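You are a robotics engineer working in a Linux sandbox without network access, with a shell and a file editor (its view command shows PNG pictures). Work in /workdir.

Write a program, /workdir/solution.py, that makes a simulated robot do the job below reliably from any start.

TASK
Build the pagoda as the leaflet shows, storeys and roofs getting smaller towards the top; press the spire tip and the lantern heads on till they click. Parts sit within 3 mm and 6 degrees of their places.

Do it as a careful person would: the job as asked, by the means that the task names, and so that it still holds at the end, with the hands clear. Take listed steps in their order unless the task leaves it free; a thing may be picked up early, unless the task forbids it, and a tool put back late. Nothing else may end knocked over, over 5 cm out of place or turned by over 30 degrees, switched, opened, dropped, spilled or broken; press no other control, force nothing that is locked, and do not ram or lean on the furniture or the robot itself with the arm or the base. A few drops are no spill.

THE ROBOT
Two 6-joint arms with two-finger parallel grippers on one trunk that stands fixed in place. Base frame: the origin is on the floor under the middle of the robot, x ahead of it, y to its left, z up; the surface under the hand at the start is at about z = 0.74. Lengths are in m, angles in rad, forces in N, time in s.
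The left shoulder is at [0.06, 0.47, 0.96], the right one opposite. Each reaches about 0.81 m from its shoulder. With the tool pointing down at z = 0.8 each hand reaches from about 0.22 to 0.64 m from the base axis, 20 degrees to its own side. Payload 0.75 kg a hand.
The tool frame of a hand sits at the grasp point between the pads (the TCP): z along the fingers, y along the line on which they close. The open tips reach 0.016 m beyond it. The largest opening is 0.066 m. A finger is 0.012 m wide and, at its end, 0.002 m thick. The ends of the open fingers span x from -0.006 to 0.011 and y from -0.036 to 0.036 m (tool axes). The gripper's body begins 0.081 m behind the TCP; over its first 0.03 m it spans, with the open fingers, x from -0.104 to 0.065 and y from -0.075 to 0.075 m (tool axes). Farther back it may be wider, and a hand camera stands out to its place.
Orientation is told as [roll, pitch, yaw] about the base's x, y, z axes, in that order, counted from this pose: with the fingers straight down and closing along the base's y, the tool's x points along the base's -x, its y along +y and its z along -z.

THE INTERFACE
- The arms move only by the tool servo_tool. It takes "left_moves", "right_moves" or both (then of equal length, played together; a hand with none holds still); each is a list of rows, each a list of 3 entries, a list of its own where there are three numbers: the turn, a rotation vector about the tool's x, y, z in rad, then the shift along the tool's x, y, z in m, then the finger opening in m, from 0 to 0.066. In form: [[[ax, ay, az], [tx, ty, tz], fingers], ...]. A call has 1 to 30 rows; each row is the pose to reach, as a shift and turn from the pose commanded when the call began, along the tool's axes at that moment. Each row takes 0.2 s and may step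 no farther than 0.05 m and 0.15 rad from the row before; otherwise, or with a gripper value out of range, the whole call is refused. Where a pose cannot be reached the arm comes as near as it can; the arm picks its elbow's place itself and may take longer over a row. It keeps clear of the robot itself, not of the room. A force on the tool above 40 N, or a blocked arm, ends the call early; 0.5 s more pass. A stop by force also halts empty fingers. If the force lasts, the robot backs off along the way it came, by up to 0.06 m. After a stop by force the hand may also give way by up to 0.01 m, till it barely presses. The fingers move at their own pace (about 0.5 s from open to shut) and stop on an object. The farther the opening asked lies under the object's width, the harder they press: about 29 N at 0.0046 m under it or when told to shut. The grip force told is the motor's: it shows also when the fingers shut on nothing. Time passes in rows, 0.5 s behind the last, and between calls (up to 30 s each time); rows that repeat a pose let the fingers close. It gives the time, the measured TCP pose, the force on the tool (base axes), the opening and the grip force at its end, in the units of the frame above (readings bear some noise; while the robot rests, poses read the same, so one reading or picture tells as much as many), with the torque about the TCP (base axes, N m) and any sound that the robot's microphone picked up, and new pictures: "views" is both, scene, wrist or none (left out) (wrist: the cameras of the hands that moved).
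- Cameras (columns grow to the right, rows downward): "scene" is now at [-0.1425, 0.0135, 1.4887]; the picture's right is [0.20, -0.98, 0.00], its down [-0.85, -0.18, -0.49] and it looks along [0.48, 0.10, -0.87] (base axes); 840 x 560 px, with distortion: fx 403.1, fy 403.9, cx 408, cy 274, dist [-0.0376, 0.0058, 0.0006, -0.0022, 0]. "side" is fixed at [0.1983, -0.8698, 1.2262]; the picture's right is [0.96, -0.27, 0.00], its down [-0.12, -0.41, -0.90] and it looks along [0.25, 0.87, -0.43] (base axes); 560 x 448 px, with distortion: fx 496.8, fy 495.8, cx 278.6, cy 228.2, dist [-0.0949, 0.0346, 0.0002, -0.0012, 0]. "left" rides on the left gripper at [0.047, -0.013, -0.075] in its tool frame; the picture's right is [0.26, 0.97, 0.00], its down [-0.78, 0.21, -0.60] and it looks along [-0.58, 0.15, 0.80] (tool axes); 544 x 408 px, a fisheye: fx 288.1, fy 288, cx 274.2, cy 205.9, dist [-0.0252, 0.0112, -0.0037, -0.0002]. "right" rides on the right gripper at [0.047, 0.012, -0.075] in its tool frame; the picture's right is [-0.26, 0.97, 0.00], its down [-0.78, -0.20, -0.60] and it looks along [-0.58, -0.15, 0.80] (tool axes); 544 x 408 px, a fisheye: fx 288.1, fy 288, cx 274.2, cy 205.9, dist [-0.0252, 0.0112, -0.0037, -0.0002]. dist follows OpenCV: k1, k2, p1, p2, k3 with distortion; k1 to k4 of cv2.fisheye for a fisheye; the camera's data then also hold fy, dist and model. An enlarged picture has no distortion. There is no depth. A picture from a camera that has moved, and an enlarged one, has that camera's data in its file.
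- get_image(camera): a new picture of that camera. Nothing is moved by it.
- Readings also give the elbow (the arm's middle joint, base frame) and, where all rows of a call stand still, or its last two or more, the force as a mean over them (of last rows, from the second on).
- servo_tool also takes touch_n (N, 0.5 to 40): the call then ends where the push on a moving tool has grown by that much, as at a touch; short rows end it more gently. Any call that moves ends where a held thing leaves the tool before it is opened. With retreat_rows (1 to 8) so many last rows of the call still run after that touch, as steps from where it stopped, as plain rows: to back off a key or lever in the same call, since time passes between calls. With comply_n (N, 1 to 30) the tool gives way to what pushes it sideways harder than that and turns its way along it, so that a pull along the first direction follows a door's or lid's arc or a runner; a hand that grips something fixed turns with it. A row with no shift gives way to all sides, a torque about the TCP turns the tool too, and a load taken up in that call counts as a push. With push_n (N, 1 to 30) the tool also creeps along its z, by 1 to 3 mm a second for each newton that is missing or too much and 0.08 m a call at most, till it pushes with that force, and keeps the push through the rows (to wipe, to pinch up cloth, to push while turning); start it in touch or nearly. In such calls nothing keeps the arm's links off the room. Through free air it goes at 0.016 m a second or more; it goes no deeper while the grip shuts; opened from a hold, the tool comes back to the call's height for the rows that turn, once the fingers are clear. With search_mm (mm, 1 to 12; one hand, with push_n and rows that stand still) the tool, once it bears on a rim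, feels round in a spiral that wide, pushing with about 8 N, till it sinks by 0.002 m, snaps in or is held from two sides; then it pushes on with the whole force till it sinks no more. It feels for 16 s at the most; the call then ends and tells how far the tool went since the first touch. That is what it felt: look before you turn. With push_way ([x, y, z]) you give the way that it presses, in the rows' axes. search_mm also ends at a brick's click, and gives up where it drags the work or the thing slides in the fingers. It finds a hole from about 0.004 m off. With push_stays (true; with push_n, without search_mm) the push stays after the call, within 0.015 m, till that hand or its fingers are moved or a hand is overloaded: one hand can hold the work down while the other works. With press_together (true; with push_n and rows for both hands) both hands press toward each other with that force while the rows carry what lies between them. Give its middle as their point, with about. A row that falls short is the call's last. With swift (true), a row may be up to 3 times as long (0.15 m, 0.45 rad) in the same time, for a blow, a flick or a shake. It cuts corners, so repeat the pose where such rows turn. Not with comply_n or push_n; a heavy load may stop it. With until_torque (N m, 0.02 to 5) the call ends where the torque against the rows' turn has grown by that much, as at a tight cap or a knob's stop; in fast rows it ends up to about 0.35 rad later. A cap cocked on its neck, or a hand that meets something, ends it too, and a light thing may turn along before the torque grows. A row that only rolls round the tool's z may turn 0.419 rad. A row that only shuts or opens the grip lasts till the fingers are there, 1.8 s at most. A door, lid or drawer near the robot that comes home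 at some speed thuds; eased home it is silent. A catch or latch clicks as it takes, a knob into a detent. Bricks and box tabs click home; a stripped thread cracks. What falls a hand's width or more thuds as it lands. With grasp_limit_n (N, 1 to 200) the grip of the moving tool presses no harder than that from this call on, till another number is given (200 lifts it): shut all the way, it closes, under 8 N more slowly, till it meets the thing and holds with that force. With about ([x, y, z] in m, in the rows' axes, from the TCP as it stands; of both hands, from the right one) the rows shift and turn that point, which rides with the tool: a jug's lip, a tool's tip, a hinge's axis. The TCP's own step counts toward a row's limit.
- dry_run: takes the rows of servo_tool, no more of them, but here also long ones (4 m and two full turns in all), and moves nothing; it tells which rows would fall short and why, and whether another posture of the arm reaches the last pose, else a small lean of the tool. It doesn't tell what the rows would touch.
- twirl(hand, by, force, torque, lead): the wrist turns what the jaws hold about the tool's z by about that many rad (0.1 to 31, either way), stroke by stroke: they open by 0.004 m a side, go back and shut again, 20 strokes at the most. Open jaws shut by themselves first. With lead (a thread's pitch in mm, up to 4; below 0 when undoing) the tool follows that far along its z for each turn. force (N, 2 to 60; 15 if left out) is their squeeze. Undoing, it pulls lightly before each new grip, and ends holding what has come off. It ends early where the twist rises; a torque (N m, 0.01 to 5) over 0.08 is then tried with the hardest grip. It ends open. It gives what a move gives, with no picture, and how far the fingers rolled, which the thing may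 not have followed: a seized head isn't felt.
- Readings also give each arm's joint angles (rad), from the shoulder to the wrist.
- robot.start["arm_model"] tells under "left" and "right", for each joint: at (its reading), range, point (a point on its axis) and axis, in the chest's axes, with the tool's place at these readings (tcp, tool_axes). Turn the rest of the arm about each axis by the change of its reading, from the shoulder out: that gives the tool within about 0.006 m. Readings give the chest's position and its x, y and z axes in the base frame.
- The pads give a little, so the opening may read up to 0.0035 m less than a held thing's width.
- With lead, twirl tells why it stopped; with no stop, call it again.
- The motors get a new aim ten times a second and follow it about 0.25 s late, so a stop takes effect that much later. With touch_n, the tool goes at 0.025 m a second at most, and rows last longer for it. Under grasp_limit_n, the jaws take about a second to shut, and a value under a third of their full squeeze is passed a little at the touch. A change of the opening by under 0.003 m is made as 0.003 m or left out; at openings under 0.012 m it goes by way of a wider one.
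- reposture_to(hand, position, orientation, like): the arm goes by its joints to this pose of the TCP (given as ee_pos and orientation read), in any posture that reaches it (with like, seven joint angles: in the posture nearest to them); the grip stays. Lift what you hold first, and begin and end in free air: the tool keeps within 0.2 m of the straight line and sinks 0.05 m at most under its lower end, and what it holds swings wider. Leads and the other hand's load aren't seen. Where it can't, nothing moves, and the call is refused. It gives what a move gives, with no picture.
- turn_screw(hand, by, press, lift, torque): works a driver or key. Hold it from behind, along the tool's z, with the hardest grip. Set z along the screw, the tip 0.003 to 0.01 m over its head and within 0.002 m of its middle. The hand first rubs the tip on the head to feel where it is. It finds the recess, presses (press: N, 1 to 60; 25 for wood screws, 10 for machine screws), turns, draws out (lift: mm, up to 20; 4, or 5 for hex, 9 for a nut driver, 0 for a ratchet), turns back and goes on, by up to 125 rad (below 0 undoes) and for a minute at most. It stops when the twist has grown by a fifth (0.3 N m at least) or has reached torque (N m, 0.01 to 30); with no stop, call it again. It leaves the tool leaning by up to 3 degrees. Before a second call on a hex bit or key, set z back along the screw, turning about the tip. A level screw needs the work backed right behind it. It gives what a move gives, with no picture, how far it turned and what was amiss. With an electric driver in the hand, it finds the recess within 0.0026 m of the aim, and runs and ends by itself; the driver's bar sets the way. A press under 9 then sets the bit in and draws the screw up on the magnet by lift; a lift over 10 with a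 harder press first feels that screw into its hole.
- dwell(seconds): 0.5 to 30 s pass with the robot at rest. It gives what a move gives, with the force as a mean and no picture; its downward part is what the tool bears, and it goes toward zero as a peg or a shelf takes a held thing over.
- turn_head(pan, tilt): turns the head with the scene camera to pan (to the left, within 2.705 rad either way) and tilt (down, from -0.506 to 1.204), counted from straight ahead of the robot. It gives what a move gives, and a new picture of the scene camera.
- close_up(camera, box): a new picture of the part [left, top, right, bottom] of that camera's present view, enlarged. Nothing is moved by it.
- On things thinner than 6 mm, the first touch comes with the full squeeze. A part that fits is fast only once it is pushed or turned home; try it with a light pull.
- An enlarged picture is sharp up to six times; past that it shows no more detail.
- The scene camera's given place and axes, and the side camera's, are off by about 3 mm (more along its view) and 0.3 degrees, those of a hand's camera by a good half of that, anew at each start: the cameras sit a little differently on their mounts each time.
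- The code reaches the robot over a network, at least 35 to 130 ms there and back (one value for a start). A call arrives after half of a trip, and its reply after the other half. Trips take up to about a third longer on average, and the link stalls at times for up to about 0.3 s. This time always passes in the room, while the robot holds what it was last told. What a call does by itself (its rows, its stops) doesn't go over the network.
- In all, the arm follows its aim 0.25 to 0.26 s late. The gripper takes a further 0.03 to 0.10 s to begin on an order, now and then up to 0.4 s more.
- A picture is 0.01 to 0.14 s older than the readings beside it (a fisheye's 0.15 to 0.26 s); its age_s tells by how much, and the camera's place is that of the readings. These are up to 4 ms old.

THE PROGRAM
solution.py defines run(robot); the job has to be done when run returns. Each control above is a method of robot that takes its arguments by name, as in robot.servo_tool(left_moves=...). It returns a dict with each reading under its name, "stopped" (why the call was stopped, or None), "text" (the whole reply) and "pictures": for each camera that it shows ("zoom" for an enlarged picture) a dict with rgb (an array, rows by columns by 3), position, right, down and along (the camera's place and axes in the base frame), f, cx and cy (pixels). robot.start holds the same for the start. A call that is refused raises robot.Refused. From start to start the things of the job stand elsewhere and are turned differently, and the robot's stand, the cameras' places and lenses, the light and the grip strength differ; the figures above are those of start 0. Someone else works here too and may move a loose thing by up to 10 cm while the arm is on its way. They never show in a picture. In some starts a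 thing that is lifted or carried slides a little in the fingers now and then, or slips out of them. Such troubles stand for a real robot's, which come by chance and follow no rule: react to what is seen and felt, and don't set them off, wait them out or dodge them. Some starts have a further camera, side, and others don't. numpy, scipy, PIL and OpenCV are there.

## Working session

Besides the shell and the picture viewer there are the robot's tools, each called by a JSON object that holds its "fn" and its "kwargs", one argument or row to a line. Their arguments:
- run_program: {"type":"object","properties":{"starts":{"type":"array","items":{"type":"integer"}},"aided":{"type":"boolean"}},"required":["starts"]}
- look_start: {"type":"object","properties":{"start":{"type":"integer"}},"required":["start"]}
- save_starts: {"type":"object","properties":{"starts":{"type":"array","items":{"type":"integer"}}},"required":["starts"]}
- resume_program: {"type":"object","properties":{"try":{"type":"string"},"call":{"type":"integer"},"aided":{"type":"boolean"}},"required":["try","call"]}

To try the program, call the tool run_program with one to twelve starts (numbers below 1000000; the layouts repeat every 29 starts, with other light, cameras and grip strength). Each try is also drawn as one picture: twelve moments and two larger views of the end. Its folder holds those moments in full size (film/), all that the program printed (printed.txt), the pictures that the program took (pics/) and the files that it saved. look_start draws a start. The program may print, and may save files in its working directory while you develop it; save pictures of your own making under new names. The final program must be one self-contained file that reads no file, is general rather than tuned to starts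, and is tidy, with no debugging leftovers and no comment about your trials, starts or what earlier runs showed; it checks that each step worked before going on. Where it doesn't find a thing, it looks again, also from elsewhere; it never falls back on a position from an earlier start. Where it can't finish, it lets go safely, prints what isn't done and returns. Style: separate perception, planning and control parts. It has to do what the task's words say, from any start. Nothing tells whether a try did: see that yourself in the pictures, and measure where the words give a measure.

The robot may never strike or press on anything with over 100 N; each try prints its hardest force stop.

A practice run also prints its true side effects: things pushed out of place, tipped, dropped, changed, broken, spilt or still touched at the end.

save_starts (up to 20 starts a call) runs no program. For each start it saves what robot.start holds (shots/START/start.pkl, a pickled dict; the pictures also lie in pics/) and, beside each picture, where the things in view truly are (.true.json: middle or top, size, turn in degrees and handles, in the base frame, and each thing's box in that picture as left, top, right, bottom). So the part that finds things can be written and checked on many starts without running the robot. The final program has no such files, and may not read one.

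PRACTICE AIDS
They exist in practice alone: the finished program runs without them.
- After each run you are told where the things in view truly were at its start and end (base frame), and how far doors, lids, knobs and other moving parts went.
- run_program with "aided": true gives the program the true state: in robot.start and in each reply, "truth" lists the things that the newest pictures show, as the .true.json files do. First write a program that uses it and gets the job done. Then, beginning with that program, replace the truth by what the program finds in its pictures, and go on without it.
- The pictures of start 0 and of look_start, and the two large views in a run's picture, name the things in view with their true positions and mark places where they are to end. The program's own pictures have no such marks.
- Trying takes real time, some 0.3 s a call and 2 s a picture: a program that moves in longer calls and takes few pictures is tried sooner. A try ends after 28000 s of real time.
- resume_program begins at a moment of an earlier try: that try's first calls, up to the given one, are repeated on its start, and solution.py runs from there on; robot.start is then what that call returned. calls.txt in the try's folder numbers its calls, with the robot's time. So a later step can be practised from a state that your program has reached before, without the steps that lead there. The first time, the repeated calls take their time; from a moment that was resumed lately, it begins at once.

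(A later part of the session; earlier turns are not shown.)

View /workdir/pics/x.png

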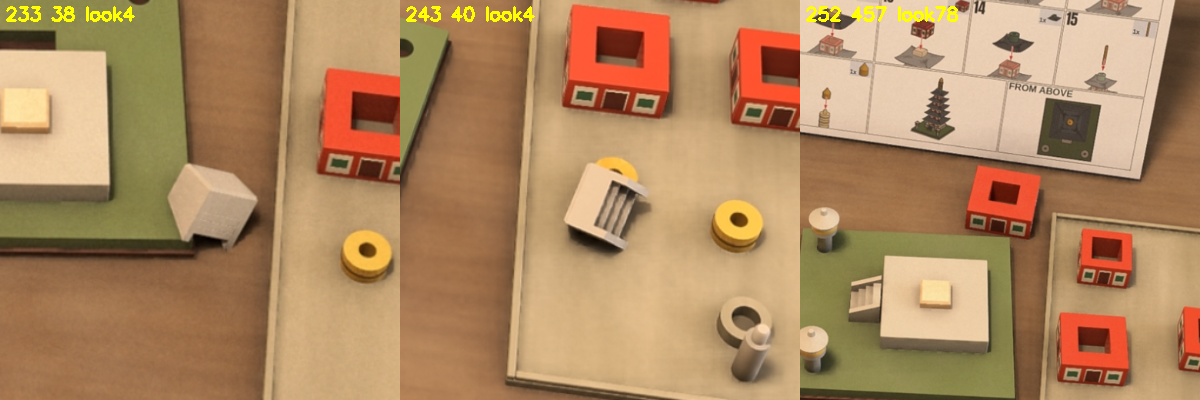

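```bash
cd /workdir && wc -l src/* && cat src/s4_planning.py
```

```text
   119 src/s0_geometry.py
   327 src/s1_models.py
   333 src/s2_perception.py
   508 src/s3_world.py
   485 src/s4_planning.py
   239 src/s5_control.py
   479 src/s6_job.py
  2490 total
# ======================================================================================================
# Planning
# ======================================================================================================

HOVER = 0.035
TIGHT, FAR = 0.0006, 0.03  # the least gap to work at, and the widest that matters
HOP_COST, MOST_CHECKS = 3.0, 300
EDGE, EDGE_LEAN = np.array([-2.9, 0, 9.5]) * MM, 70.5 * DEG  # on the fingers' long edges, which are level at this lean
TOWER_FOOT = np.array([0, 25, 30])
# Where there is no room for a proper grip, a part is taken as if it were turned by a skew and lay higher by a rise.
MAKESHIFTS = sorted(itertools.product(np.array([0, 10, -10, 20, -20, 30, -30, 45, -45, 60, -60]) * DEG, (0, 3 * MM)),
                    key=lambda entry: abs(entry[0]) + 150 * entry[1])
SPARE = np.array([0.2, 0.05, 0.2, 0.2, 0.2, 0.2])
PARKED = {side: inverse(side, shift(0.1, 0.78 * sign, 1.1) @ spin(2, 1.45 * sign) @ TOOL_DOWN)
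          for side, sign in zip(SIDES, (1, -1))}
FOREARM_BALLS = np.array([[0, 0, z, 0.045] for z in np.linspace(0, FOREARM, 6)])
ROBOT_BODY = Shape().solid(*[rectangle(500, 1300, z, x=-66) for z in (0, 842)])
for shoulder in SHOULDER.values():
    ROBOT_BODY.solid(*[rectangle(205, 205, z, y=shoulder[1] / MM, x=shoulder[0] / MM) for z in (835, 1000)])


@dataclass
class Step:
    """A step of the leaflet. The part engages `depth` above its seat on the support, and ends over `below`.

    Above that it comes in from the base's front, by `slant` for each unit of height.
    """
    part: str
    support: str
    seat: np.ndarray
    depth: float
    clicks: bool
    below: str
    slant: float


def leaflet_steps():
    def step(part, support, x, y, z, depth, clicks=False, below=None, slant=0.0):
        return Step(part, support, np.array([x, y, z]) * MM, depth * MM, clicks, below or support, slant)

    steps = [step("stairs", "base", 0, -30.5, 6, 8, slant=0.6)]
    steps += [step(f"post {n}", "base", x, -68, 6, 8) for n, x in ((1, -62), (2, 62))]
    steps += [step(f"head {n}", f"post {n}", 0, 0, 30, 9, True) for n in (1, 2)]
    for n in range(1, 6):
        steps.append(step(f"storey {n}", f"roof {n - 1}", 0, 0, 22, 10) if n > 1 else
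                     step("storey 1", "base", *TOWER_FOOT, 10))
        steps.append(step(f"roof {n}", f"storey {n}", 0, 0, 16, 8))
    steps.append(step("spire", "roof 5", 0, 0, 22, 16))
    for n in (1, 2, 3):
        steps.append(step(f"ring {n}", "spire", 0, 0, 4 + 12 * n, 58 - 12 * n, below=steps[-1].part))
    return steps + [step("tip", "spire", 0, 0, 52, 10, True, "ring 3")]


def raised(pose, height):
    return shift(z=height) @ pose


def backed(tools, distances):
    moved = tools.copy()
    moved[..., 3] -= tools[..., 2] * distances[:, None]
    return moved


def standoff(kind, grips):
    """How far the tool has to draw back from a grip to be clear of the part."""
    return np.maximum(HOVER, 0.03 - apply(invert(grips), kind.shape.corners)[..., 2].min(-1))


def levelled(kind, pose):
    """A round part that lies, turned about its own axis so that its y axis is level."""
    if kind.folds < ROUND or abs(pose[2, 2]) > 0.9:
        return pose
    return pose @ spin(2, np.arctan2(pose[2, 1], pose[2, 0]))


def seat_pose(world, step):
    """Where a part is to end: upright on its support, and as square to the base as the play allows."""
    support, base = world.pose(step.support), world.pose("base")
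    seat = shift(*support[:3, 3] - base[:3, 3]) @ base @ shift(*step.seat)
    if kind_of(step.part).folds < 4 or kind_of(step.part).folds == ROUND:
        return seat
    yaw = np.arctan2(*(base[:3, :2].T @ support[:3, 0])[::-1])
    return seat @ spin(2, yaw - np.clip((yaw + np.pi / 4) % (np.pi / 2) - np.pi / 4, -0.6 * DEG, 0.6 * DEG))


def mouth(world, step):
    """The point where a part first engages with its support."""
    return spot(world.pose(step.support), step.seat + step.depth * UP)


def lean_offset(world, step):
    """How far aside of its seat a part engages, as its support leans."""
    return (mouth(world, step) - seat_pose(world, step)[:3, 3])[:2]


def plumb_offset(world, step):
    """How far aside of its seat a storey or roof is aimed, so that the play of the joints doesn't add up."""
    way = 1.5 * (spot(world.pose("base"), TOWER_FOOT * MM) - seat_pose(world, step)[:3, 3])[:2]
    return way * min(1.0, 1.2 * MM / (norm(way) + 1e-9)) * (kind_of(step.part).folds == 4)


def posture_cost(side, tools):
    """How awkward tool poses are for an arm; infinite where it can't take them."""
    q = inverse(side, tools)
    bend, lean = q[..., 2] - CRANK, np.arccos(np.clip(-tools[..., 2, 2], -1, 1))
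    sight = np.arccos(np.clip(0.47 * tools[..., 2, 0] - 0.88 * tools[..., 2, 2], -1, 1))
    cost = ((lean / 0.7) ** 2 + (tools[..., 2, 1] / 0.15) ** 2 + (sight / 1.2) ** 4 + (0.5 / (bend + 1e-6)) ** 3
            + (q[..., 1] / 1.1) ** 12 + (q[..., 3] / 1.5) ** 2 + (0.35 / (q[..., 4] + 1e-6)) ** 2
            + (q[..., 5] / 2.7) ** 10)
    possible = (bend > 0.3) & (q[..., 4] > 0.25) & ((q > JOINT_LOW + SPARE) & (q < JOINT_HIGH - SPARE)).all(-1)
    return np.where(possible, cost, np.inf)


def gaps(world, side, q, probes, skip=(), extra=()):
    """For each posture, how far the arm keeps from the table and from each thing, the latter counted up to FAR."""
    frames = links(side, q)
    centres = np.concatenate([apply(frames[-1], probes[:, :3]), apply(frames[2], FOREARM_BALLS[:, :3])], 1)
    radii = np.broadcast_to(np.r_[probes[:, 3], FOREARM_BALLS[:, 3]], centres.shape[:2])
    found = [(centres[..., 2] - TABLE - radii).min(1)]
    things = [(kind_of(name).shape, world.pose(name)) for name in world.things if name not in skip]
    low, high = (centres - radii[..., None]).min(0), (centres + radii[..., None]).max(0)
    for shape, pose in [*things, *extra, (ROBOT_BODY, np.eye(4))]:
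        corners = apply(pose, shape.corners)
        close = np.maximum(corners.min(0) - high, low - corners.max(0)).max(-1) < FAR
        points, radius = centres[:, close], radii[:, close]
        gap = np.maximum(corners.min(0) - points, points - corners.max(0)).max(-1) - radius
        near = gap < FAR
        gap[near] = np.maximum(gap[near], shape.distance(apply(invert(pose), points[near])) - radius[near])
        found.append(gap.min(1, initial=FAR))
    return np.array(found).T


def cramp_cost(gap):
    """The cost of working at these gaps; infinite where the hand would touch something."""
    return np.where(gap > TIGHT, (2 * MM / np.maximum(gap, TIGHT)) ** 2, np.inf).sum(-1)


def carried_probes(world, side, opening):
    """Balls in the tool's axes that cover the hand and what it holds."""
    probes, name = hand_probes(opening), world.held(side)
    if name is None:
        return probes
    shape = kind_of(name).shape
    points = shape.outline(np.array([1.0, 0, 0]))[0]
    points = apply(world.belief.local[name], points[::1 + len(points) // 60])
    return np.vstack([probes, np.c_[points, np.full(len(points), MM)]])


def way_out(world, side):
    """Tool poses that lift a part just taken, and on the way draw it out from under what overhangs it."""
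    tool, probes = world.pose(f"{side} hand"), carried_probes(world, side, world.opening[side])

    def cost(corners):
        tools = np.array([shift(*place) @ tool for place in np.vstack(np.linspace(corners[:-1], corners[1:], 13))])
        gap = gaps(world, side, inverse(side, tools), probes, [world.held(side)])
        return np.nan_to_num((np.minimum(gap[0], 3 * MM) - gap).max(), nan=1) + 0.03 * norm(corners[-1][:2])

    ways = [[0 * UP, HOVER * UP]]
    if cost(ways[0]) > 2 * MM:
        for rise, far, turn in itertools.product((4, 12, 20), (10, 20, 35, 50), spin(2, np.arange(12) * np.pi / 6)):
            aside = far * MM * turn[:3, 0]
            ways.append([0 * UP, rise * MM * UP, rise * MM * UP + aside, HOVER * UP + aside])
    return [shift(*corner) @ tool for corner in min(ways, key=cost)[1:]]


def densify(side, postures, stride, turn):
    """Adds postures in between, so that the tool's steps stay under a stride and a turn."""
    dense = [postures[0]]
    for a, b in zip(postures, postures[1:]):
        tools = forward(side, np.linspace(a, b, 9))
        steps = invert(tools[:-1]) @ tools[1:]
        angle = np.arccos(np.clip((np.trace(steps, axis1=1, axis2=2) - 2) / 2, -1, 1))
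        count = np.ceil(8 * max(norm(steps[:, :3, 3], axis=1).max() / stride, angle.max() / turn, 1e-3))
        dense += list(np.linspace(a, b, int(count) + 1)[1:])
    return np.array(dense)


def transit(world, side, goal, opening):
    """Joint angles along a short way to the goal that keeps clear of everything; None if there is no such way."""
    start, chance = world.joints(side), np.random.default_rng(0)
    probes, skip = carried_probes(world, side, max(opening, world.opening[side])), [world.held(side)]

    def lifted(q, height):
        tool, via = forward(side, q), q.copy()
        via[:3] = inverse(side, raised(tool, max(0.0, height - tool[2, 3])))[:3]
        via[2] = max(via[2], CRANK + 0.3)
        via[4] = np.clip(q[4] + q[1] + q[2] - via[1] - via[2], 0.3, 2.0)
        return via

    options = [[start, goal]]
    for height in np.arange(0.82, 1.2, 0.04):
        first, last = lifted(start, height), lifted(goal, height)
        options += [[start, first, goal], [start, last, goal], [start, first, last, goal]]
        for _ in range(12):
            middle = (first + last) / 2 + chance.normal(size=6) * [0.25, 0.3, 0.35, 0, 0.3, 0]
            options.append([start, first, np.clip(middle, [-2, -1.2, 0.5, -3, 0.3, -3], JOINT_HIGH - 0.2), last, goal])
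    lengths = [norm(np.diff(option, axis=0) * [5, 5, 3, 1, 1, 0.3], axis=1).sum() + 0.1 * len(option)
               for option in options]
    best = -np.inf, None
    for index in np.argsort(lengths):
        path = densify(side, options[index], 0.012, 0.1)
        gap = gaps(world, side, path, probes, skip)
        gone = np.r_[0, np.cumsum(norm(np.diff(forward(side, path)[:, :3, 3], axis=0), axis=1))][:, None]
        wanted = np.minimum(gap[0] + 0.25 * gone, gap[-1] + 0.25 * (gone[-1] - gone)) - 2 * MM
        spare = (gap - np.minimum(wanted, np.r_[0.07, np.full(gap.shape[1] - 1, 0.025)])).min()
        if spare > best[0] and (gap > np.minimum(np.minimum(gap[0], gap[-1]) - 2 * MM, 2 * MM)).all():
            best = spare, np.array(options[index])
        if spare >= 0:
            break
    return best[1]


def free_places(world, name, vacated):
    """Footings on the table and the trays with room for the part, where both arms come nearest."""
    cell, origin = 0.002, world.table[0]
    free = np.zeros(((world.table[1] - origin) / cell).astype(int)[::-1], np.uint8)
    free[8:-8, 8:-8] = 1
    for other in world.things - {vacated} - {world.held(side) for side in SIDES}:
        for piece in kind_of(other).shape.pieces[other.endswith("tray"):]:
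            cells = (apply(world.pose(other), piece)[:, :2] - origin) / cell
            cv2.fillConvexPoly(free, cv2.convexHull(cells.round().astype(np.int32)), 0)
    room = cv2.distanceTransform(free, cv2.DIST_L2, 5) * cell - 0.9 * kind_of(name).shape.radius
    rows, columns = np.nonzero(room > 0.008)
    places = origin + cell * np.c_[columns, rows]
    merit = 2 * np.minimum(room[rows, columns], 0.03) - np.max([norm(places - at[:2], axis=1)
                                                                for at in SHOULDER.values()], 0)
    found = np.array(peaks(places, merit, 0.035, 40)).reshape(-1, 2)
    return np.array([shift(*place, z) for place, z in zip(found, world.floor(found))])


@dataclass
class Hold:
    """A hand at a part: the part's pose, the tool's pose in the part's axes, and the opening to come and go with."""
    side: str
    pose: np.ndarray
    grip: np.ndarray
    opening: float

    def resembles(self, side, tools):
        off = tools - self.pose @ self.grip
        return (side == self.side) & (norm(off[:, :3, 3], axis=1) < 0.015) & (norm(off[:, :3, :3], axis=(1, 2)) < 0.5)


class Route:
    """The easiest way to bring a part to its seat: in one go, or putting it down on the way to change the grip.

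    The states are the seat, the part's present pose and poses on the floor. Their costs for each hand and grip
    are first judged by the arm's posture alone; those on the best way are then checked for room, until all are.
    A route aside ends anywhere on the floor.
    A wary route takes a part with the fingers wide, and doesn't trust a grip that it finds.
    """

    def __init__(self, world, step, aside=False, wary=False, skew=0.0, rise=0.0):
        name = self.name = step.part
        self.world, self.step, self.kind = world, step, kind_of(name)
        self.aside, self.skew, self.makeshift = aside, skew, bool(skew or rise)
        holder = next((side for side in SIDES if world.held(side) == name), None)
        self.grips, self.extras = self.kind.grips, (24, 17, 11, 6) if skew or wary else (11, 6)
        if holder:
            self.grips = np.vstack([self.grips, [invert(world.belief.local[name])]])
        self.local = self.kind.turns @ self.grips[:, None]
        centre = spot(world.pose(name), self.kind.shape.centre)
        here = shift(*centre + rise * UP) @ spin(2, skew) @ shift(*-centre) @ levelled(self.kind, world.pose(name))
        self.poses = np.array([here if aside else seat_pose(world, step), here])
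        self.lifts, self.care = {0: step.depth + 0.02}, {0: 2.5 if step.clicks else 1.0}
        self.costs = np.vstack([self.posture_costs(pose[None], self.lifts.get(k, HOVER)).min(-1) * self.care.get(k, 1)
                                for k, pose in enumerate(self.poses)])
        self.holds, self.takeable, self.fall = {}, np.ones(self.costs.shape, bool), 0.006 * self.kind.slender
        if holder:
            self.costs[0, :, -1] += 100 * wary
            self.costs[1] = np.inf
            self.costs[1, SIDES.index(holder), -1], self.holds[1] = 0, None
        self.cost, self.legs = self.solve()
        rests = sorted(self.kind.rests, key=lambda each: -each[2, 2])
        for rest, hops in list(zip(rests, (2, 4, 30, 30, 30)))[self.kind.slender:]:
            if self.cost > hops * HOP_COST and self.can_take():
                self.add_stations(rest)
                self.cost, self.legs = self.solve()

    def can_take(self):
        return np.isfinite(self.costs[1]).any()

    def posture_costs(self, poses, lift):
        """Costs by pose, hand, grip and turn, for poses that differ only along the floor."""
        attitude = poses[0] @ self.local
        usable = (attitude[..., 2, 2] < 0.1) & (abs(attitude[..., 2, 1]) < 0.45)
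        tools = poses[:, None] @ self.local[usable]
        clear = backed(tools, standoff(self.kind, self.local[usable]))
        costs = np.full((len(poses), 2) + usable.shape, np.inf, np.float32)
        for hand, side in enumerate(SIDES):
            costs[:, hand, usable] = np.max([posture_cost(side, each)
                                             for each in (tools, clear, raised(tools, lift))], 0)
        return costs

    def add_stations(self, rest):
        """Adds poses on the floor. A slender part may be let go just above it, from a grip that couldn't take it."""
        footings = free_places(self.world, self.name, None if self.aside else self.name)
        if len(footings):
            poses = (footings[:, None] @ self.kind.headings(rest) @ rest).reshape(-1, 4, 4)
            probes = hand_probes(self.kind.width)
            fall = np.maximum(0, TIGHT - (apply(rest @ self.local, probes[:, :3])[..., 2] - probes[:, 3]).min(2))
            extra = np.where(fall <= self.fall, 1.5 * (rest[2, 2] < 0.99) + (fall / 0.002) ** 2, np.inf)
            costs = (self.posture_costs(poses, HOVER) + extra.astype(np.float32)).min(-1)
            self.poses, self.costs = np.vstack([self.poses, poses]), np.vstack([self.costs, costs])
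            self.takeable = np.vstack([self.takeable, np.broadcast_to(fall.min(1) == 0, costs.shape)])

    def room_cost(self, state, side, grips, opening):
        """How cramped a hand is as it comes to a state, grips and lifts; more where a like hold has failed."""
        world, tools = self.world, self.poses[state] @ grips
        itself = self.kind.shape, world.pose(self.name) if state == 1 else self.poses[state]

        def cramp(poses, width=opening, extra=(itself,)):
            return cramp_cost(gaps(world, side, inverse(side, poses), hand_probes(width), [self.name], extra))

        lifted = cramp(raised(tools, self.lifts.get(state, HOVER) / 2), extra=())
        cost = np.max([cramp(backed(tools, standoff(self.kind, grips))), cramp(raised(tools, self.fall * (state > 1))),
                       np.minimum(lifted, 12) if state == 1 else lifted], 0)
        if state == 0 and self.kind.knob:
            cost += cramp(tools, self.kind.width, ())
        for width in np.arange(self.kind.width + MM, opening, 7 * MM) if state == 1 else ():
            cost[np.isinf(cramp(tools, width, ()))] = np.inf
        return cost + sum(2 * hold.resembles(side, tools) for hold in world.failed_holds)

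    def check(self, state):
        """Adds the cost of cramped room to a state, and keeps the best turn and opening for each grip."""
        pose, lift = self.poses[state], self.lifts.get(state, HOVER)
        postures = self.posture_costs(pose[None], lift)[0] * self.care.get(state, 1)
        openings = [min(self.kind.width + extra * MM, 0.066) for extra in self.extras]
        costs = np.stack([postures] * len(openings), -1)
        for (hand, side), (k, opening) in itertools.product(enumerate(SIDES), enumerate(openings)):
            usable = postures[hand] < 12 * self.care.get(state, 1)
            costs[hand, ~usable, k] = np.inf
            if usable.any():
                costs[hand, usable, k] += self.room_cost(state, side, self.local[usable], opening)
        costs = costs.reshape(2, len(self.grips), -1)
        self.costs[state] += costs.min(-1) - np.nan_to_num(postures.min(-1), posinf=0)
        self.holds[state] = [[Hold(side, pose, self.local[grip, best // len(openings)], openings[best % len(openings)])
                              for grip, best in enumerate(costs[hand].argmin(-1))] for hand, side in enumerate(SIDES)]

    def solve(self):
        """The total cost, and the legs as (state from, state to, hand, grip)."""
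        while True:
            puts = self.costs.reshape(len(self.costs), -1)
            takes = np.where(self.takeable, self.costs, np.inf).reshape(puts.shape)
            ends = np.arange(len(puts)) > 1 if self.aside else np.arange(len(puts)) == 0
            ahead = [np.where(ends, 0, np.inf)]
            for _ in range(1 if self.aside else 3):
                ahead.append(np.where(ends, 0, (takes + (puts + ahead[-1][:, None]).min(0)).min(1) + HOP_COST))
                total, ahead[-1][1] = ahead[-1][1], np.inf
            if np.isinf(total):
                return total, []
            legs, state = [], 1
            for rest in ahead[-2::-1]:
                if not ends[state]:
                    target, grip = np.unravel_index((takes[state] + puts + rest[:, None]).argmin(), puts.shape)
                    legs.append((state, target, *divmod(grip, len(self.grips))))
                    state = target
            unchecked = {state for leg in legs for state in leg[:2]} - set(self.holds)
            if not unchecked:
                return total, legs
            for state in unchecked:
                self.check(state)
            if len(self.holds) > MOST_CHECKS:
                self.costs[~np.isin(range(len(puts)), list(self.holds))] = np.inf

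    def first_leg(self):
        """How to take the part (None if it is held), how to put it down, and whether that is on its seat."""
        source, target, hand, grip = self.legs[0]
        return self.holds[source] and self.holds[source][hand][grip], self.holds[target][hand][grip], target == 0


def plan(world, steps, step, wary):
    """The route for a step's part or, if another part is in its way, the route aside for that one; else None."""
    name, shape, seat = step.part, kind_of(step.part).shape, seat_pose(world, step)

    def distance(other, pose):
        return shape.distance(apply(invert(pose) @ world.pose(other.part), kind_of(other.part).shape.points)).min()

    def nearness(other):
        return min(distance(other, seat), distance(other, world.pose(name)))

    def first_route(wanted, **options):
        for skew, rise in MAKESHIFTS if world.loose(wanted.part) else MAKESHIFTS[:1]:
            route = Route(world, wanted, skew=skew, rise=rise, **options)
            if route.can_take():
                return route if route.legs else None
        return None

    loose = sorted((other for other in steps if other is not step and world.loose(other.part)), key=nearness)
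    near = [other for other in loose if nearness(other) < 0.12]
    for count in range(len(near) + 1):
        if all(distance(other, seat) > 2 * MM for other in near[count:]):
            with world.without(other.part for other in near[:count]):
                route = first_route(step, wary=wary)
            if route and count:
                return first_route(near[count - 1] if world.loose(name) else step, aside=True)
            if route:
                return route
    return None


def righted_pose(world, step):
    """The pose of a part that leans on its pin, once it is turned upright there."""
    pose = world.pose(step.part)
    axis = np.cross(pose[:3, 2], UP)
    turn = twist(np.r_[0, 0, 0, axis * np.arccos(min(pose[2, 2], 1)) / (norm(axis) + 1e-9)])
    return shift(*mouth(world, step) - PIN_INSIDE * UP) @ turn @ shift(*-pose[:3, 3]) @ pose


def righting_hold(world, step):
    """How to take a part that leans on its pin, the fingers closing along its lean; None if no hand can."""
    kind, pose, found = kind_of(step.part), world.pose(step.part), [(np.inf, None)]
    turns = spin(2, np.arctan2(pose[2, 1], pose[2, 0]) + np.array([[90], [-90]]) * DEG)
    local, opening = (turns @ kind.grips).reshape(-1, 4, 4), kind.width + 0.011
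    for side in SIDES:
        costs = sum(posture_cost(side, tools)
                    + cramp_cost(gaps(world, side, inverse(side, tools), hand_probes(opening), [step.part]))
                    for tools in (pose @ local @ shift(z=-HOVER), pose @ local, righted_pose(world, step) @ local))
        found += [(cost, Hold(side, pose, grip, opening)) for cost, grip in zip(costs, local)]
    return min(found, key=lambda entry: entry[0])[1]


def pressing_pose(world, step):
    """The upright pose that has its knob where the part has it."""
    knob = kind_of(step.part).knob * MM * UP
    return shift(*spot(world.pose(step.part), knob) - knob)


def pressing_holds(world, step):
    """Ways to set the fingers' edges on both sides of a part's knob, the best first.

    The part may slide away under edges that aren't level, and is set straight only along the line on which they close.
    Where there is room for a hand on its side, the fingers' long edges press; elsewhere their tips.
    """
    kind, pose, opening, found = kind_of(step.part), pressing_pose(world, step), 0.02, []
    aside = (pose - seat_pose(world, step))[:3, 3] * [1, 1, 0]
    edges = kind.turns @ spin(1, EDGE_LEAN) @ TOOL_DOWN @ shift(*-EDGE)
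    tips = (spin(1, np.arange(-35, 16, 5)[:, None] * DEG) @ TOOL_DOWN @ kind.turns).reshape(-1, 4, 4)
    local = shift(z=(kind.knob + 1) * MM) @ np.vstack([edges, tips @ shift(*-FINGERTIPS)])
    handicap = np.r_[np.zeros(len(edges)), 8 + (tips[:, 2, 0] / 0.25) ** 2]
    for side in SIDES:
        turned = spin(2, np.arctan2(*(pose[:2, 3] - SHOULDER[side][:2])[::-1])) @ local
        tools = pose @ turned
        costs = (handicap + np.maximum(posture_cost(side, tools), posture_cost(side, raised(tools, 0.02)))
                 + (norm(np.cross(tools[:, :3, 1], aside), axis=1) / (2 * MM)) ** 2
                 + cramp_cost(gaps(world, side, inverse(side, tools), hand_probes(opening), [step.part])))
        found += [(cost, Hold(side, pose, grip, opening)) for cost, grip in zip(costs, turned) if np.isfinite(cost)]
    return [hold for _, hold in sorted(found, key=lambda entry: entry[0])]


def lookouts(world, around):
    """Hands and tool poses for looking over the table from above, the nearest to a place first."""
    found = []
    for place in itertools.product(*[np.arange(low + 0.07, high, 0.17) for low, high in world.table.T]):
        options = []
        for side in SIDES:
            heading = shift(*place, TABLE) @ spin(2, np.arctan2(*(place - SHOULDER[side][:2])[::-1]))
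            tools = (heading @ spin(2, np.array([[0], [np.pi / 2], [-np.pi / 2]])) @ spin(1, np.arange(-4, 3) * 0.2)
                     @ shift(z=0.14) @ TOOL_DOWN).reshape(-1, 4, 4)
            clear = gaps(world, side, inverse(side, tools), hand_probes(0.066)).min(1) > 0.02
            options += [(cost, side, tool) for cost, tool in zip(posture_cost(side, tools[clear]), tools[clear])]
        cost, side, tool = min(options, key=lambda entry: entry[0], default=(np.inf, None, None))
        if np.isfinite(cost):
            found.append((norm(place - around[:2]), side, tool))
    return [entry[1:] for entry in sorted(found, key=lambda entry: entry[0])]


def viewpoint(world, view, tool, step):
    """A tool pose near this one from which the load hides little of what it is to go on, least of all a pin's end."""
    side = view.camera
    tools = np.array([tool] + [shift(far * np.cos(angle), far * np.sin(angle), rise) @ tool
                               for far in (0.025, 0.05, 0.08, 0.11) for rise in (0, 0.03)
                               for angle in np.arange(8) * np.pi / 4])
    gap = gaps(world, side, inverse(side, tools), carried_probes(world, side, world.opening[side]),
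               [world.held(side)]).min(1)
    tools = tools[(np.isfinite(posture_cost(side, tools)) & (gap > 0.012)) | (np.arange(len(tools)) == 0)]
    merits = []
    for candidate in tools:
        with world.imagining(side, candidate):
            below, support = world.outline(view, step.below), world.outline(view, step.support)
        end = (norm(support.points - step.seat - step.depth * UP, axis=1) < 4 * MM).sum()
        merits.append(min(len(below) / below.total, 0.7) + 0.015 * end - 3 * norm((candidate - tool)[:3, 3]))
    return tools[np.argmax(merits)]
```

```bash
cd /workdir && cat src/s6_job.py
```

```text
# ======================================================================================================
# The job
# ======================================================================================================

EVERYTHING = sum(SEARCH_ORDER, ())
MOST_FAILURES, MOST_TURNS = 9, 32
ENGAGED = 0.0073  # at this height above its seat, a part that clicks is past the chamfer of its pin
BUCKLING = 15 * DEG  # pressed at a greater lean, such a part levers its support out of the socket


def leeway(kind, across, upright):
    """How exactly a part is to be placed, along and about the base's axes."""
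    return np.array([across * MM, across * MM, upright * MM, DEG, DEG, (4 if kind.folds == ROUND else 0.5) * DEG])


class Builder:
    """Works through the leaflet: finds each part, brings it to its seat, and checks that it sits."""

    def __init__(self, robot):
        self.rig = Rig(robot)
        self.world, self.arms, self.steps = self.rig.world, self.rig.arms, leaflet_steps()
        self.failures, self.turns = Counter(), Counter()
        self.tried, self.waiting = set(), {}
        self.unsure, self.regrip, self.skew = False, False, 0.0

    def build(self):
        self.attempt(self.begin)
        while self.next_step():
            while step := self.next_step():
                self.turns[step.part] += 1
                if not self.attempt(self.advance, step):
                    self.failures[step.part] += 1
                    self.regrip = True
                if self.unsure or self.rig.thudded:
                    self.attempt(self.recover)
            self.attempt(self.recover)

    def attempt(self, action, *arguments):
        try:
            action(*arguments)
        except Trouble as trouble:
            print(f"Trouble: {trouble}.")
            self.unsure = True
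            return False
        return True

    def next_step(self):
        """The first step that is neither done, nor given up, nor behind one that was."""
        blocked = set()
        for step in self.steps:
            if step.part not in self.world.seated:
                if (self.failures[step.part] < MOST_FAILURES and self.turns[step.part] < MOST_TURNS
                        and step.below not in blocked):
                    return step
                blocked.add(step.part)
        return None

    def finish(self):
        """Lets go of what is still held, clears the hands away and tells how the job stands."""
        for side in SIDES:
            self.attempt(self.let_go, side)
            self.attempt(self.park, side)
        undone = [step.part for step in self.steps if step.part not in self.world.seated]
        print("Not done: " + ", ".join(undone) + "." if undone else "The pagoda is built.")

    # ---- Looking ----

    def begin(self):
        for side in SIDES:
            self.world.calibrate(self.rig.views[side])
            self.arms[side].relax()
            self.park(side)
        picture = self.rig.call("turn_head", pan=0.15, tilt=0.9)["pictures"]["scene"]
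        self.world.belief.local["scene"] = given_pose(picture)
        self.rig.views["scene"] = View("scene", picture)
        self.world.find_table(self.rig.views["scene"])
        self.world.detect(self.rig.views["scene"], ["base", "leaflet"])
        self.survey()

    def park(self, side):
        """Takes an arm out of the way; one that holds a part waits over the place it took it from."""
        goal = self.waiting[side] if self.world.held(side) else PARKED[side]
        if abs(self.world.joints(side) - goal).max() > 0.15:
            self.arms[side].travel(goal)

    def survey(self):
        """Checks all things in an enlarged picture of the table, and searches for those that have gone."""
        world = self.world
        (near, right), (far, left) = world.table
        corners = np.array([[x, y, TABLE] for x in (near, min(far, near + 0.65)) for y in (right, left)])
        view = self.rig.close_up("scene", corners, 3, 2)
        if "base" in world.things and not world.observe(view, "base", doubtful=True):
            world.relocate_base(view)
        if self.take_stock(view, set(world.seated)) and self.tried <= world.things:
            self.take_stock(view, set())
        self.unsure = self.rig.thudded = False

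    def take_stock(self, view, spared):
        """Finds missing things anew. Returns the spared ones that seem missing, as a fallen part may just hide them."""
        world = self.world
        for _ in range(6):
            missing = world.update(view)[1]
            gone = self.forget(missing - spared)
            for step in self.steps:
                if step.part in self.tried - world.things and {"base", step.below} <= world.things:
                    pin = mouth(world, step) if step.clicks else None
                    if world.suppose(view, step.part, raised(seat_pose(world, step), 0.003), pin):
                        self.judge(step)
            if not gone:
                break
        world.detect(view, EVERYTHING)
        return missing & spared

    def forget(self, missing):
        """Drops the missing things from the world, but none that is held or bears another."""
        bearing = {name for step in self.steps if self.world.mounted(step.part) for name in (step.support, step.below)}
        gone = missing - bearing - {"base"} - {self.world.held(side) for side in SIDES}
        self.world.things -= gone
        self.world.seated -= gone
        return gone

    def recover(self):
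        for side, arm in self.arms.items():
            name = self.world.held(side)
            arm.relax()
            if name and not self.holds(side, name):
                self.give_up_hold(arm, name)
            self.park(side)
        self.survey()

    def give_up_hold(self, arm, name):
        """A part has slipped. If the fingers have caught some end of it, they set it back; else they rise from it."""
        try:
            if self.world.opening[arm.side] > 0.002:
                self.set_back(arm, name)
        finally:
            self.world.belief.attach(name, None)
            self.world.things.remove(name)
            self.skew = 0.0
        arm.line(raised(arm.tool, HOVER))

    def search(self, step):
        """Looks for a part from above with the hands' cameras, on its seat as well as on the table."""
        world, name = self.world, step.part
        around = world.pose(name if name in world.belief.slot else "scene")[:3, 3]
        for side, tool in lookouts(world, around)[:12]:
            self.park(SIDES[side == "left"])
            self.arms[side].grip = 0.066
            self.arms[side].travel(inverse(side, tool))
            view = self.rig.picture(side)
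            world.update(view)
            world.detect(view, [name, "base"])
            if {name, "base"} <= world.things:
                return
        world.mirages.clear()
        self.failures[name] += 2
        raise Trouble(f"the {name} can't be found")

    def look(self, side, *needed):
        """Looks with a hand's camera. A needed part that lies otherwise than believed is taken in as it lies."""
        world, view = self.world, self.rig.picture(side)
        seen, missing = world.update(view, doubtful=needed)
        self.unsure |= any(world.loose(name) and name not in FIXTURES for name in missing)
        for name in sorted(set(needed) - seen):
            if world.loose(name) and name != "base" and not world.reconsider(view, name):
                world.dismiss(name)
            raise Trouble(f"the {name} isn't as it was")

    def look_closely(self, side, name, below, pin=None):
        """An enlarged look at a small part and at what lies under it. On a pin, the part may lean far over."""
        world, kind = self.world, kind_of(name)
        if kind.shape.radius < 0.035:
            points = np.vstack([apply(raised(world.pose(name), -drop), kind.shape.corners) for drop in (0, below)])
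            view = self.rig.close_up(side, points)
            world.update(view, doubtful={name} - world.seated)
            if kind.knob and pin is not None:
                world.reconsider(view, name, pin)

    def holds(self, side, name):
        kind = kind_of(name)
        return -0.004 - kind.narrowing < self.world.opening[side] - kind.width < 0.002 + 0.04 * abs(self.skew)

    # ---- Handling ----

    def advance(self, step):
        """Does the next thing that brings a part nearer to its seat."""
        world, name = self.world, step.part
        self.rig.task = name
        for side in SIDES:
            if world.held(side) not in (None, name):
                return self.let_go(side)
        if not {name, "base"} <= world.things:
            return self.search(step)
        if name in self.tried and step.clicks and world.loose(name) and self.on_pin(step):
            world.belief.attach(name, "base")
        if world.mounted(name):
            askew = self.misfit(step)[2] > BUCKLING and name not in self.rig.clicked
            hold = righting_hold(world, step) if askew else None
            return self.straighten(step, hold) if hold else self.press_home(step)
        route = plan(world, self.steps, step, wary=self.failures[name] > 0 if world.loose(name) else self.regrip)
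        if route:
            return self.follow(route)
        if world.loose(name):
            world.dismiss(name)
            self.failures[name] += 1
            return self.search(step)
        for side in SIDES:
            self.let_go(side)
        raise Trouble(f"no grip brings the {name} to its seat")

    def follow(self, route):
        take, put, last = route.first_leg()
        self.park(SIDES[put.side == "left"])
        if last and not take:
            return self.mount(route.step, put)
        try:
            return self.pick(route, take) if take else self.put_down(route.name, put)
        except Trouble:
            self.world.failed_holds.append(take or put)
            raise

    def pick(self, route, hold):
        """Takes a part up. A makeshift grip isn't good enough to mount with, nor one on a tumbled part that clicks."""
        world, arm, name, kind = self.world, self.arms[hold.side], route.name, route.kind
        tumbled = all(abs(rest[2, 2] - world.pose(name)[2, 2]) > 0.3 for rest in kind.rests[:kind.usual])
        if self.take_hold(name, hold, route.skew):
            self.regrip = route.makeshift or bool(tumbled and kind.knob)
            way = way_out(world, arm.side)
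            self.waiting[arm.side] = inverse(arm.side, way[-1])
            arm.line(*way)
            if route.skew:
                world.belief.loosen(name, world.on_floor(name, 3, 3, 1, 2, 2, abs(route.skew) / DEG))
                self.look(arm.side, name)

    def take_hold(self, name, hold, skew=0.0):
        """Closes the fingers on a part, unless it turns out to lie otherwise. Tells whether it is held."""
        world, arm, kind = self.world, self.arms[hold.side], kind_of(name)
        grip = invert(world.pose(name)) @ hold.pose @ hold.grip

        def tool(back):
            return world.pose(name) @ grip @ shift(z=-back)

        back = standoff(kind, grip)
        arm.grip = hold.opening
        arm.travel(inverse(arm.side, tool(back)))
        for _ in range(3):
            self.look(arm.side, name)
            if self.failures[name] and world.reconsider(self.rig.views[arm.side], name):
                return False
            if norm(arm.error(tool(back), PINCH)[:3]) < 0.008:
                break
            arm.line(tool(back))
        above = back - 0.026
        arm.line(tool(above + 0.008))
        self.look(arm.side, name)
        arm.approach(tool(above), PINCH, tool(0)[:3, 2], leeway(kind, 1.0, 2.0))
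        for _ in range(3):
            arm.step(arm.reading_for(tool(0)))
            if (abs(arm.error(tool(0), PINCH)) < leeway(kind, 1.5, 1.2) * [1, 1, 1, 2, 2, 3]).all():
                break
        arm.relax()
        arm.fingers(*np.arange(hold.opening - 0.004, kind.width - 0.005, -0.004), 0, 0)
        self.skew = skew
        if not self.holds(arm.side, name):
            self.skew = 0.0
            arm.fingers(hold.opening)
            arm.line(tool(back))
            raise Trouble(f"the fingers didn't close on the {name}")
        world.grasp(arm.side, name, grip)
        self.rig.clicked.discard(name)
        self.waiting[arm.side] = inverse(arm.side, raised(arm.tool, HOVER))
        return True

    def release(self, arm, name, opening):
        grip, self.skew = invert(self.world.belief.local[name]), 0.0
        arm.relax()
        self.world.belief.attach(name, None)
        arm.fingers(*np.arange(self.world.opening[arm.side] + 0.001, opening, 0.004), opening)
        arm.line(arm.tool @ shift(z=-standoff(kind_of(name), grip)), stride=0.006)

    def let_go(self, side):
        """Sets a held part down on a free place or, failing that, where it was taken from."""
        arm, name = self.arms[side], self.world.held(side)
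        for step in self.steps:
            if step.part == name:
                route = Route(self.world, step, aside=True, wary=True)
                if not (route.legs and self.attempt(self.follow, route)) and self.world.held(side):
                    self.set_back(arm, name)

    def set_back(self, arm, name):
        self.park(arm.side)
        arm.lower(raised(arm.tool, -2 * HOVER), PINCH, TOUCH)
        self.release(arm, name, min(self.world.opening[arm.side] + 0.008, 0.066))

    def put_down(self, name, hold):
        """Sets the held part on the floor. A roof that is stood on its edge topples onto its foot."""
        world, arm = self.world, self.arms[hold.side]
        pose = hold.pose @ hold.grip @ world.belief.local[name]

        def tool(height):
            return raised(pose, height) @ invert(world.belief.local[name])

        arm.travel(inverse(arm.side, tool(HOVER)))
        if self.attempt(self.look, arm.side, name):
            arm.line(tool(0.007))
        arm.lower(tool(-0.008), PINCH, TOUCH)
        self.release(arm, name, hold.opening)
        world.rest_on_floor(name)
        topples = name in ROOFS and pose[2, 2] < 0.5
        self.unsure |= self.regrip or topples
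        if not topples:
            self.look(arm.side, name)

    def mount(self, step, hold):
        """Sets the held part into or onto its seat and lets go."""
        world, arm, name, kind = self.world, self.arms[hold.side], step.part, kind_of(step.part)
        turn, outward = hold.grip @ world.belief.local[name], -step.slant * world.pose("base")[:3, 1]

        def tool(height, aside=(0, 0)):
            way = np.r_[aside, height] + outward * max(0, height - step.depth - 0.002)
            return shift(*way) @ seat_pose(world, step) @ turn @ invert(world.belief.local[name])

        self.tried.add(name)
        self.loosen_pin(step)
        hover = step.depth + 0.02
        arm.travel(inverse(arm.side, viewpoint(world, self.rig.views[arm.side], tool(hover), step)))
        self.look(arm.side, name, step.below)
        self.look_closely(arm.side, step.support, 0)
        arm.line(tool(hover), tool(step.depth + 0.01))
        for attempt in range(8):
            self.look(arm.side, name)
            self.look_closely(arm.side, name, 0.02)
            if norm(arm.error(tool(0), PINCH)[3:]) > 20 * DEG:
                break
            foot, spiral = world.belief.local[name][:3, 3], np.array([np.cos(2.4 * attempt), np.sin(2.4 * attempt)])
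            lean, plumb = lean_offset(world, step), plumb_offset(world, step)
            aside = lean + 0.4 * plumb + 0.45 * MM * np.sqrt(attempt) * spiral
            if attempt and step.clicks:
                # A part that may be on its pin stays low: lifted farther, it would pull its support out.
                arm.step(arm.reading_for(tool(step.depth + 0.002, aside)))
            else:
                arm.approach(tool(step.depth + (0.0045 if step.clicks else 0.002), aside), foot,
                             -(UP + outward) / norm(UP + outward), leeway(kind, 0.4, 1))
            if step.clicks:
                inside = (arm.lower(tool(-0.004, aside), foot, 7, 0.003) < ENGAGED + 0.004
                          and self.push_on(arm, step, tool(MM, aside - lean)) > (0.85 - 0.035 * attempt) * PIN_INSIDE)
            elif inside := arm.lower(tool(step.depth - 0.0055, aside), foot, 7) < 0.0015:
                arm.lower(tool(0.0, aside - lean + 0.6 * plumb), foot, 7)
            if inside:
                self.release(arm, name, hold.opening)
                return self.check_seat(arm.side, step)
            arm.step(arm.reading_for(raised(arm.tool, 0.004 if step.clicks else 0.008)))
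        arm.line(raised(arm.tool, 0.02))
        raise Trouble(f"the {name} doesn't go on")

    def push_on(self, arm, step, goal):
        """Pushes a held part onto its pin, harder if it hardly holds there. Tells how deep the pin is inside."""
        world, name = self.world, step.part
        for force in (SLIPPING, SLIPPING + 3, SLIPPING + 6):
            self.attempt(arm.press, goal, world.belief.local[name][:3, 3], force)
            if name in self.rig.clicked:
                return step.depth
            world.belief.loosen(name, world.in_hand(name, 1, 0.2, 1, 1, 3, 1))
            self.look_closely(arm.side, name, 0.01, mouth(world, step))
            depth = spot(invert(world.pose(name)), mouth(world, step))[2]
            if not 0.5 < depth / PIN_INSIDE < 1.1 or self.misfit(step)[2] > BUCKLING / 2:
                break
        return depth

    def straighten(self, step, hold):
        """Takes a part that leans far over on its pin, turns it upright there and pushes it on anew."""
        world, arm, name = self.world, self.arms[hold.side], step.part

        def tool():
            return righted_pose(world, step) @ invert(world.belief.local[name])

        self.park(SIDES[hold.side == "left"])
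        if self.take_hold(name, hold):
            arm.line(tool())
            self.loosen_pin(step)
            self.attempt(self.look, arm.side, name)
            self.look_closely(arm.side, name, 0.01, mouth(world, step))
            arm.line(tool())
            self.push_on(arm, step, raised(tool(), PIN_INSIDE + MM - step.depth))
            self.release(arm, name, hold.opening)
            self.check_seat(arm.side, step)

    def check_seat(self, side, step):
        world, name = self.world, step.part
        world.belief.attach(name, "base")
        self.loosen_pin(step)
        if name in self.rig.clicked:
            world.belief.local[name] = invert(world.pose("base")) @ seat_pose(world, step)
        world.belief.loosen(name, spread(1, 1, 1 if name in self.rig.clicked else 2, 3, 3, 1))
        seen = world.update(self.rig.picture(side), doubtful=[name])[0]
        if name not in seen and not world.reconsider(self.rig.views[side], name):
            world.things.remove(name)
            raise Trouble(f"the {name} isn't on its seat")
        self.look_closely(side, name, 0, mouth(world, step))
        self.judge(step)
        if not world.mounted(name):
            raise Trouble(f"the {name} doesn't sit right")

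    def misfit(self, step):
        """How far a part is aside of and above its seat, and by what angle it leans."""
        pose = invert(seat_pose(self.world, step)) @ self.world.pose(step.part)
        return norm(pose[:2, 3]), pose[2, 3], np.arccos(min(pose[2, 2], 1))

    def on_pin(self, step):
        aside, height, tilt = self.misfit(step)
        return aside < 0.012 and -0.004 < height < step.depth + 0.001 and tilt < 45 * DEG

    def judge(self, step):
        """Takes a part as seated, as still to be pressed, or as one that has to be set in anew.

        What is threaded far onto a pin can neither lean nor stand aside, so its height counts most.
        """
        name, clicked, (aside, height, tilt) = step.part, step.part in self.rig.clicked, self.misfit(step)
        share = 0.75 if self.failures[name] < 2 else 1.0
        if step.depth > 0.02:
            aside, tilt = aside / 2, tilt / 2
        if (max(height / 0.004, tilt / (6 * DEG)) < share and aside < 0.003 * (share if step.clicks else 1)
                and (clicked or not step.clicks)):
            self.take_as_seated(step)
        elif not (step.clicks and self.on_pin(step)):
            self.world.belief.attach(name, None)

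    def take_as_seated(self, step):
        seat, quantum = seat_pose(self.world, step), 2 * np.pi / kind_of(step.part).folds
        turn = invert(seat) @ self.world.pose(step.part)
        yaw = round(np.arctan2(turn[1, 0], turn[0, 0]) / quantum) * quantum
        self.world.seat(step.part, step.support, seat @ spin(2, yaw))

    def loosen_pin(self, step):
        """A post or the spire may have come to lean any way within its play, and all that sits on it goes along."""
        for other in self.steps if kind_of(step.support).folds == ROUND else ():
            if other.part in self.world.seated and step.support in (other.part, other.support):
                self.take_as_seated(other)

    def press_home(self, step):
        """Takes the knob of a part on its pin between the fingers, which sets it straight, and presses on it."""
        world, name = self.world, step.part
        holds = pressing_holds(world, step)
        if not holds:
            raise Trouble(f"no hand can press on the {name}")
        hold = holds[self.failures[name] // 2 % len(holds)]
        arm = self.arms[hold.side]

        def tool(height):
            return raised(pressing_pose(world, step), height) @ hold.grip

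        self.park(SIDES[hold.side == "left"])
        arm.grip = hold.opening
        arm.travel(inverse(arm.side, tool(0.022)))
        self.look(arm.side, name)
        self.look_closely(arm.side, name, 0.01, mouth(world, step))
        arm.line(tool(0.009))
        point = spot(invert(hold.grip), (kind_of(name).knob + 1) * MM * UP)
        arm.approach(tool(0), point, -UP, leeway(kind_of(name), 0.6, 1))
        arm.relax()
        arm.fingers(0.016, 0.011, 0.0065, 0.0065)
        goal = shift(*seat_pose(world, step)[:3, 3] - 0.003 * UP) @ hold.grip
        along = np.cross(goal[:3, 1], UP)
        astray = (tool(0) - goal)[:3, 3] @ along
        self.attempt(arm.press, shift(*along * (astray - np.clip(astray, -MM, MM))) @ goal, point, HARDEST)
        arm.relax()
        arm.fingers(0.011, 0.015, hold.opening)
        arm.line(raised(arm.tool, 0.025), stride=0.006)
        self.check_seat(arm.side, step)
        if name not in world.seated:
            raise Trouble(f"the {name} " + ("leans" if name in self.rig.clicked else "didn't click"))


def run(robot):
    builder = Builder(robot)
    try:
        builder.build()
    finally:
        builder.finish()
```

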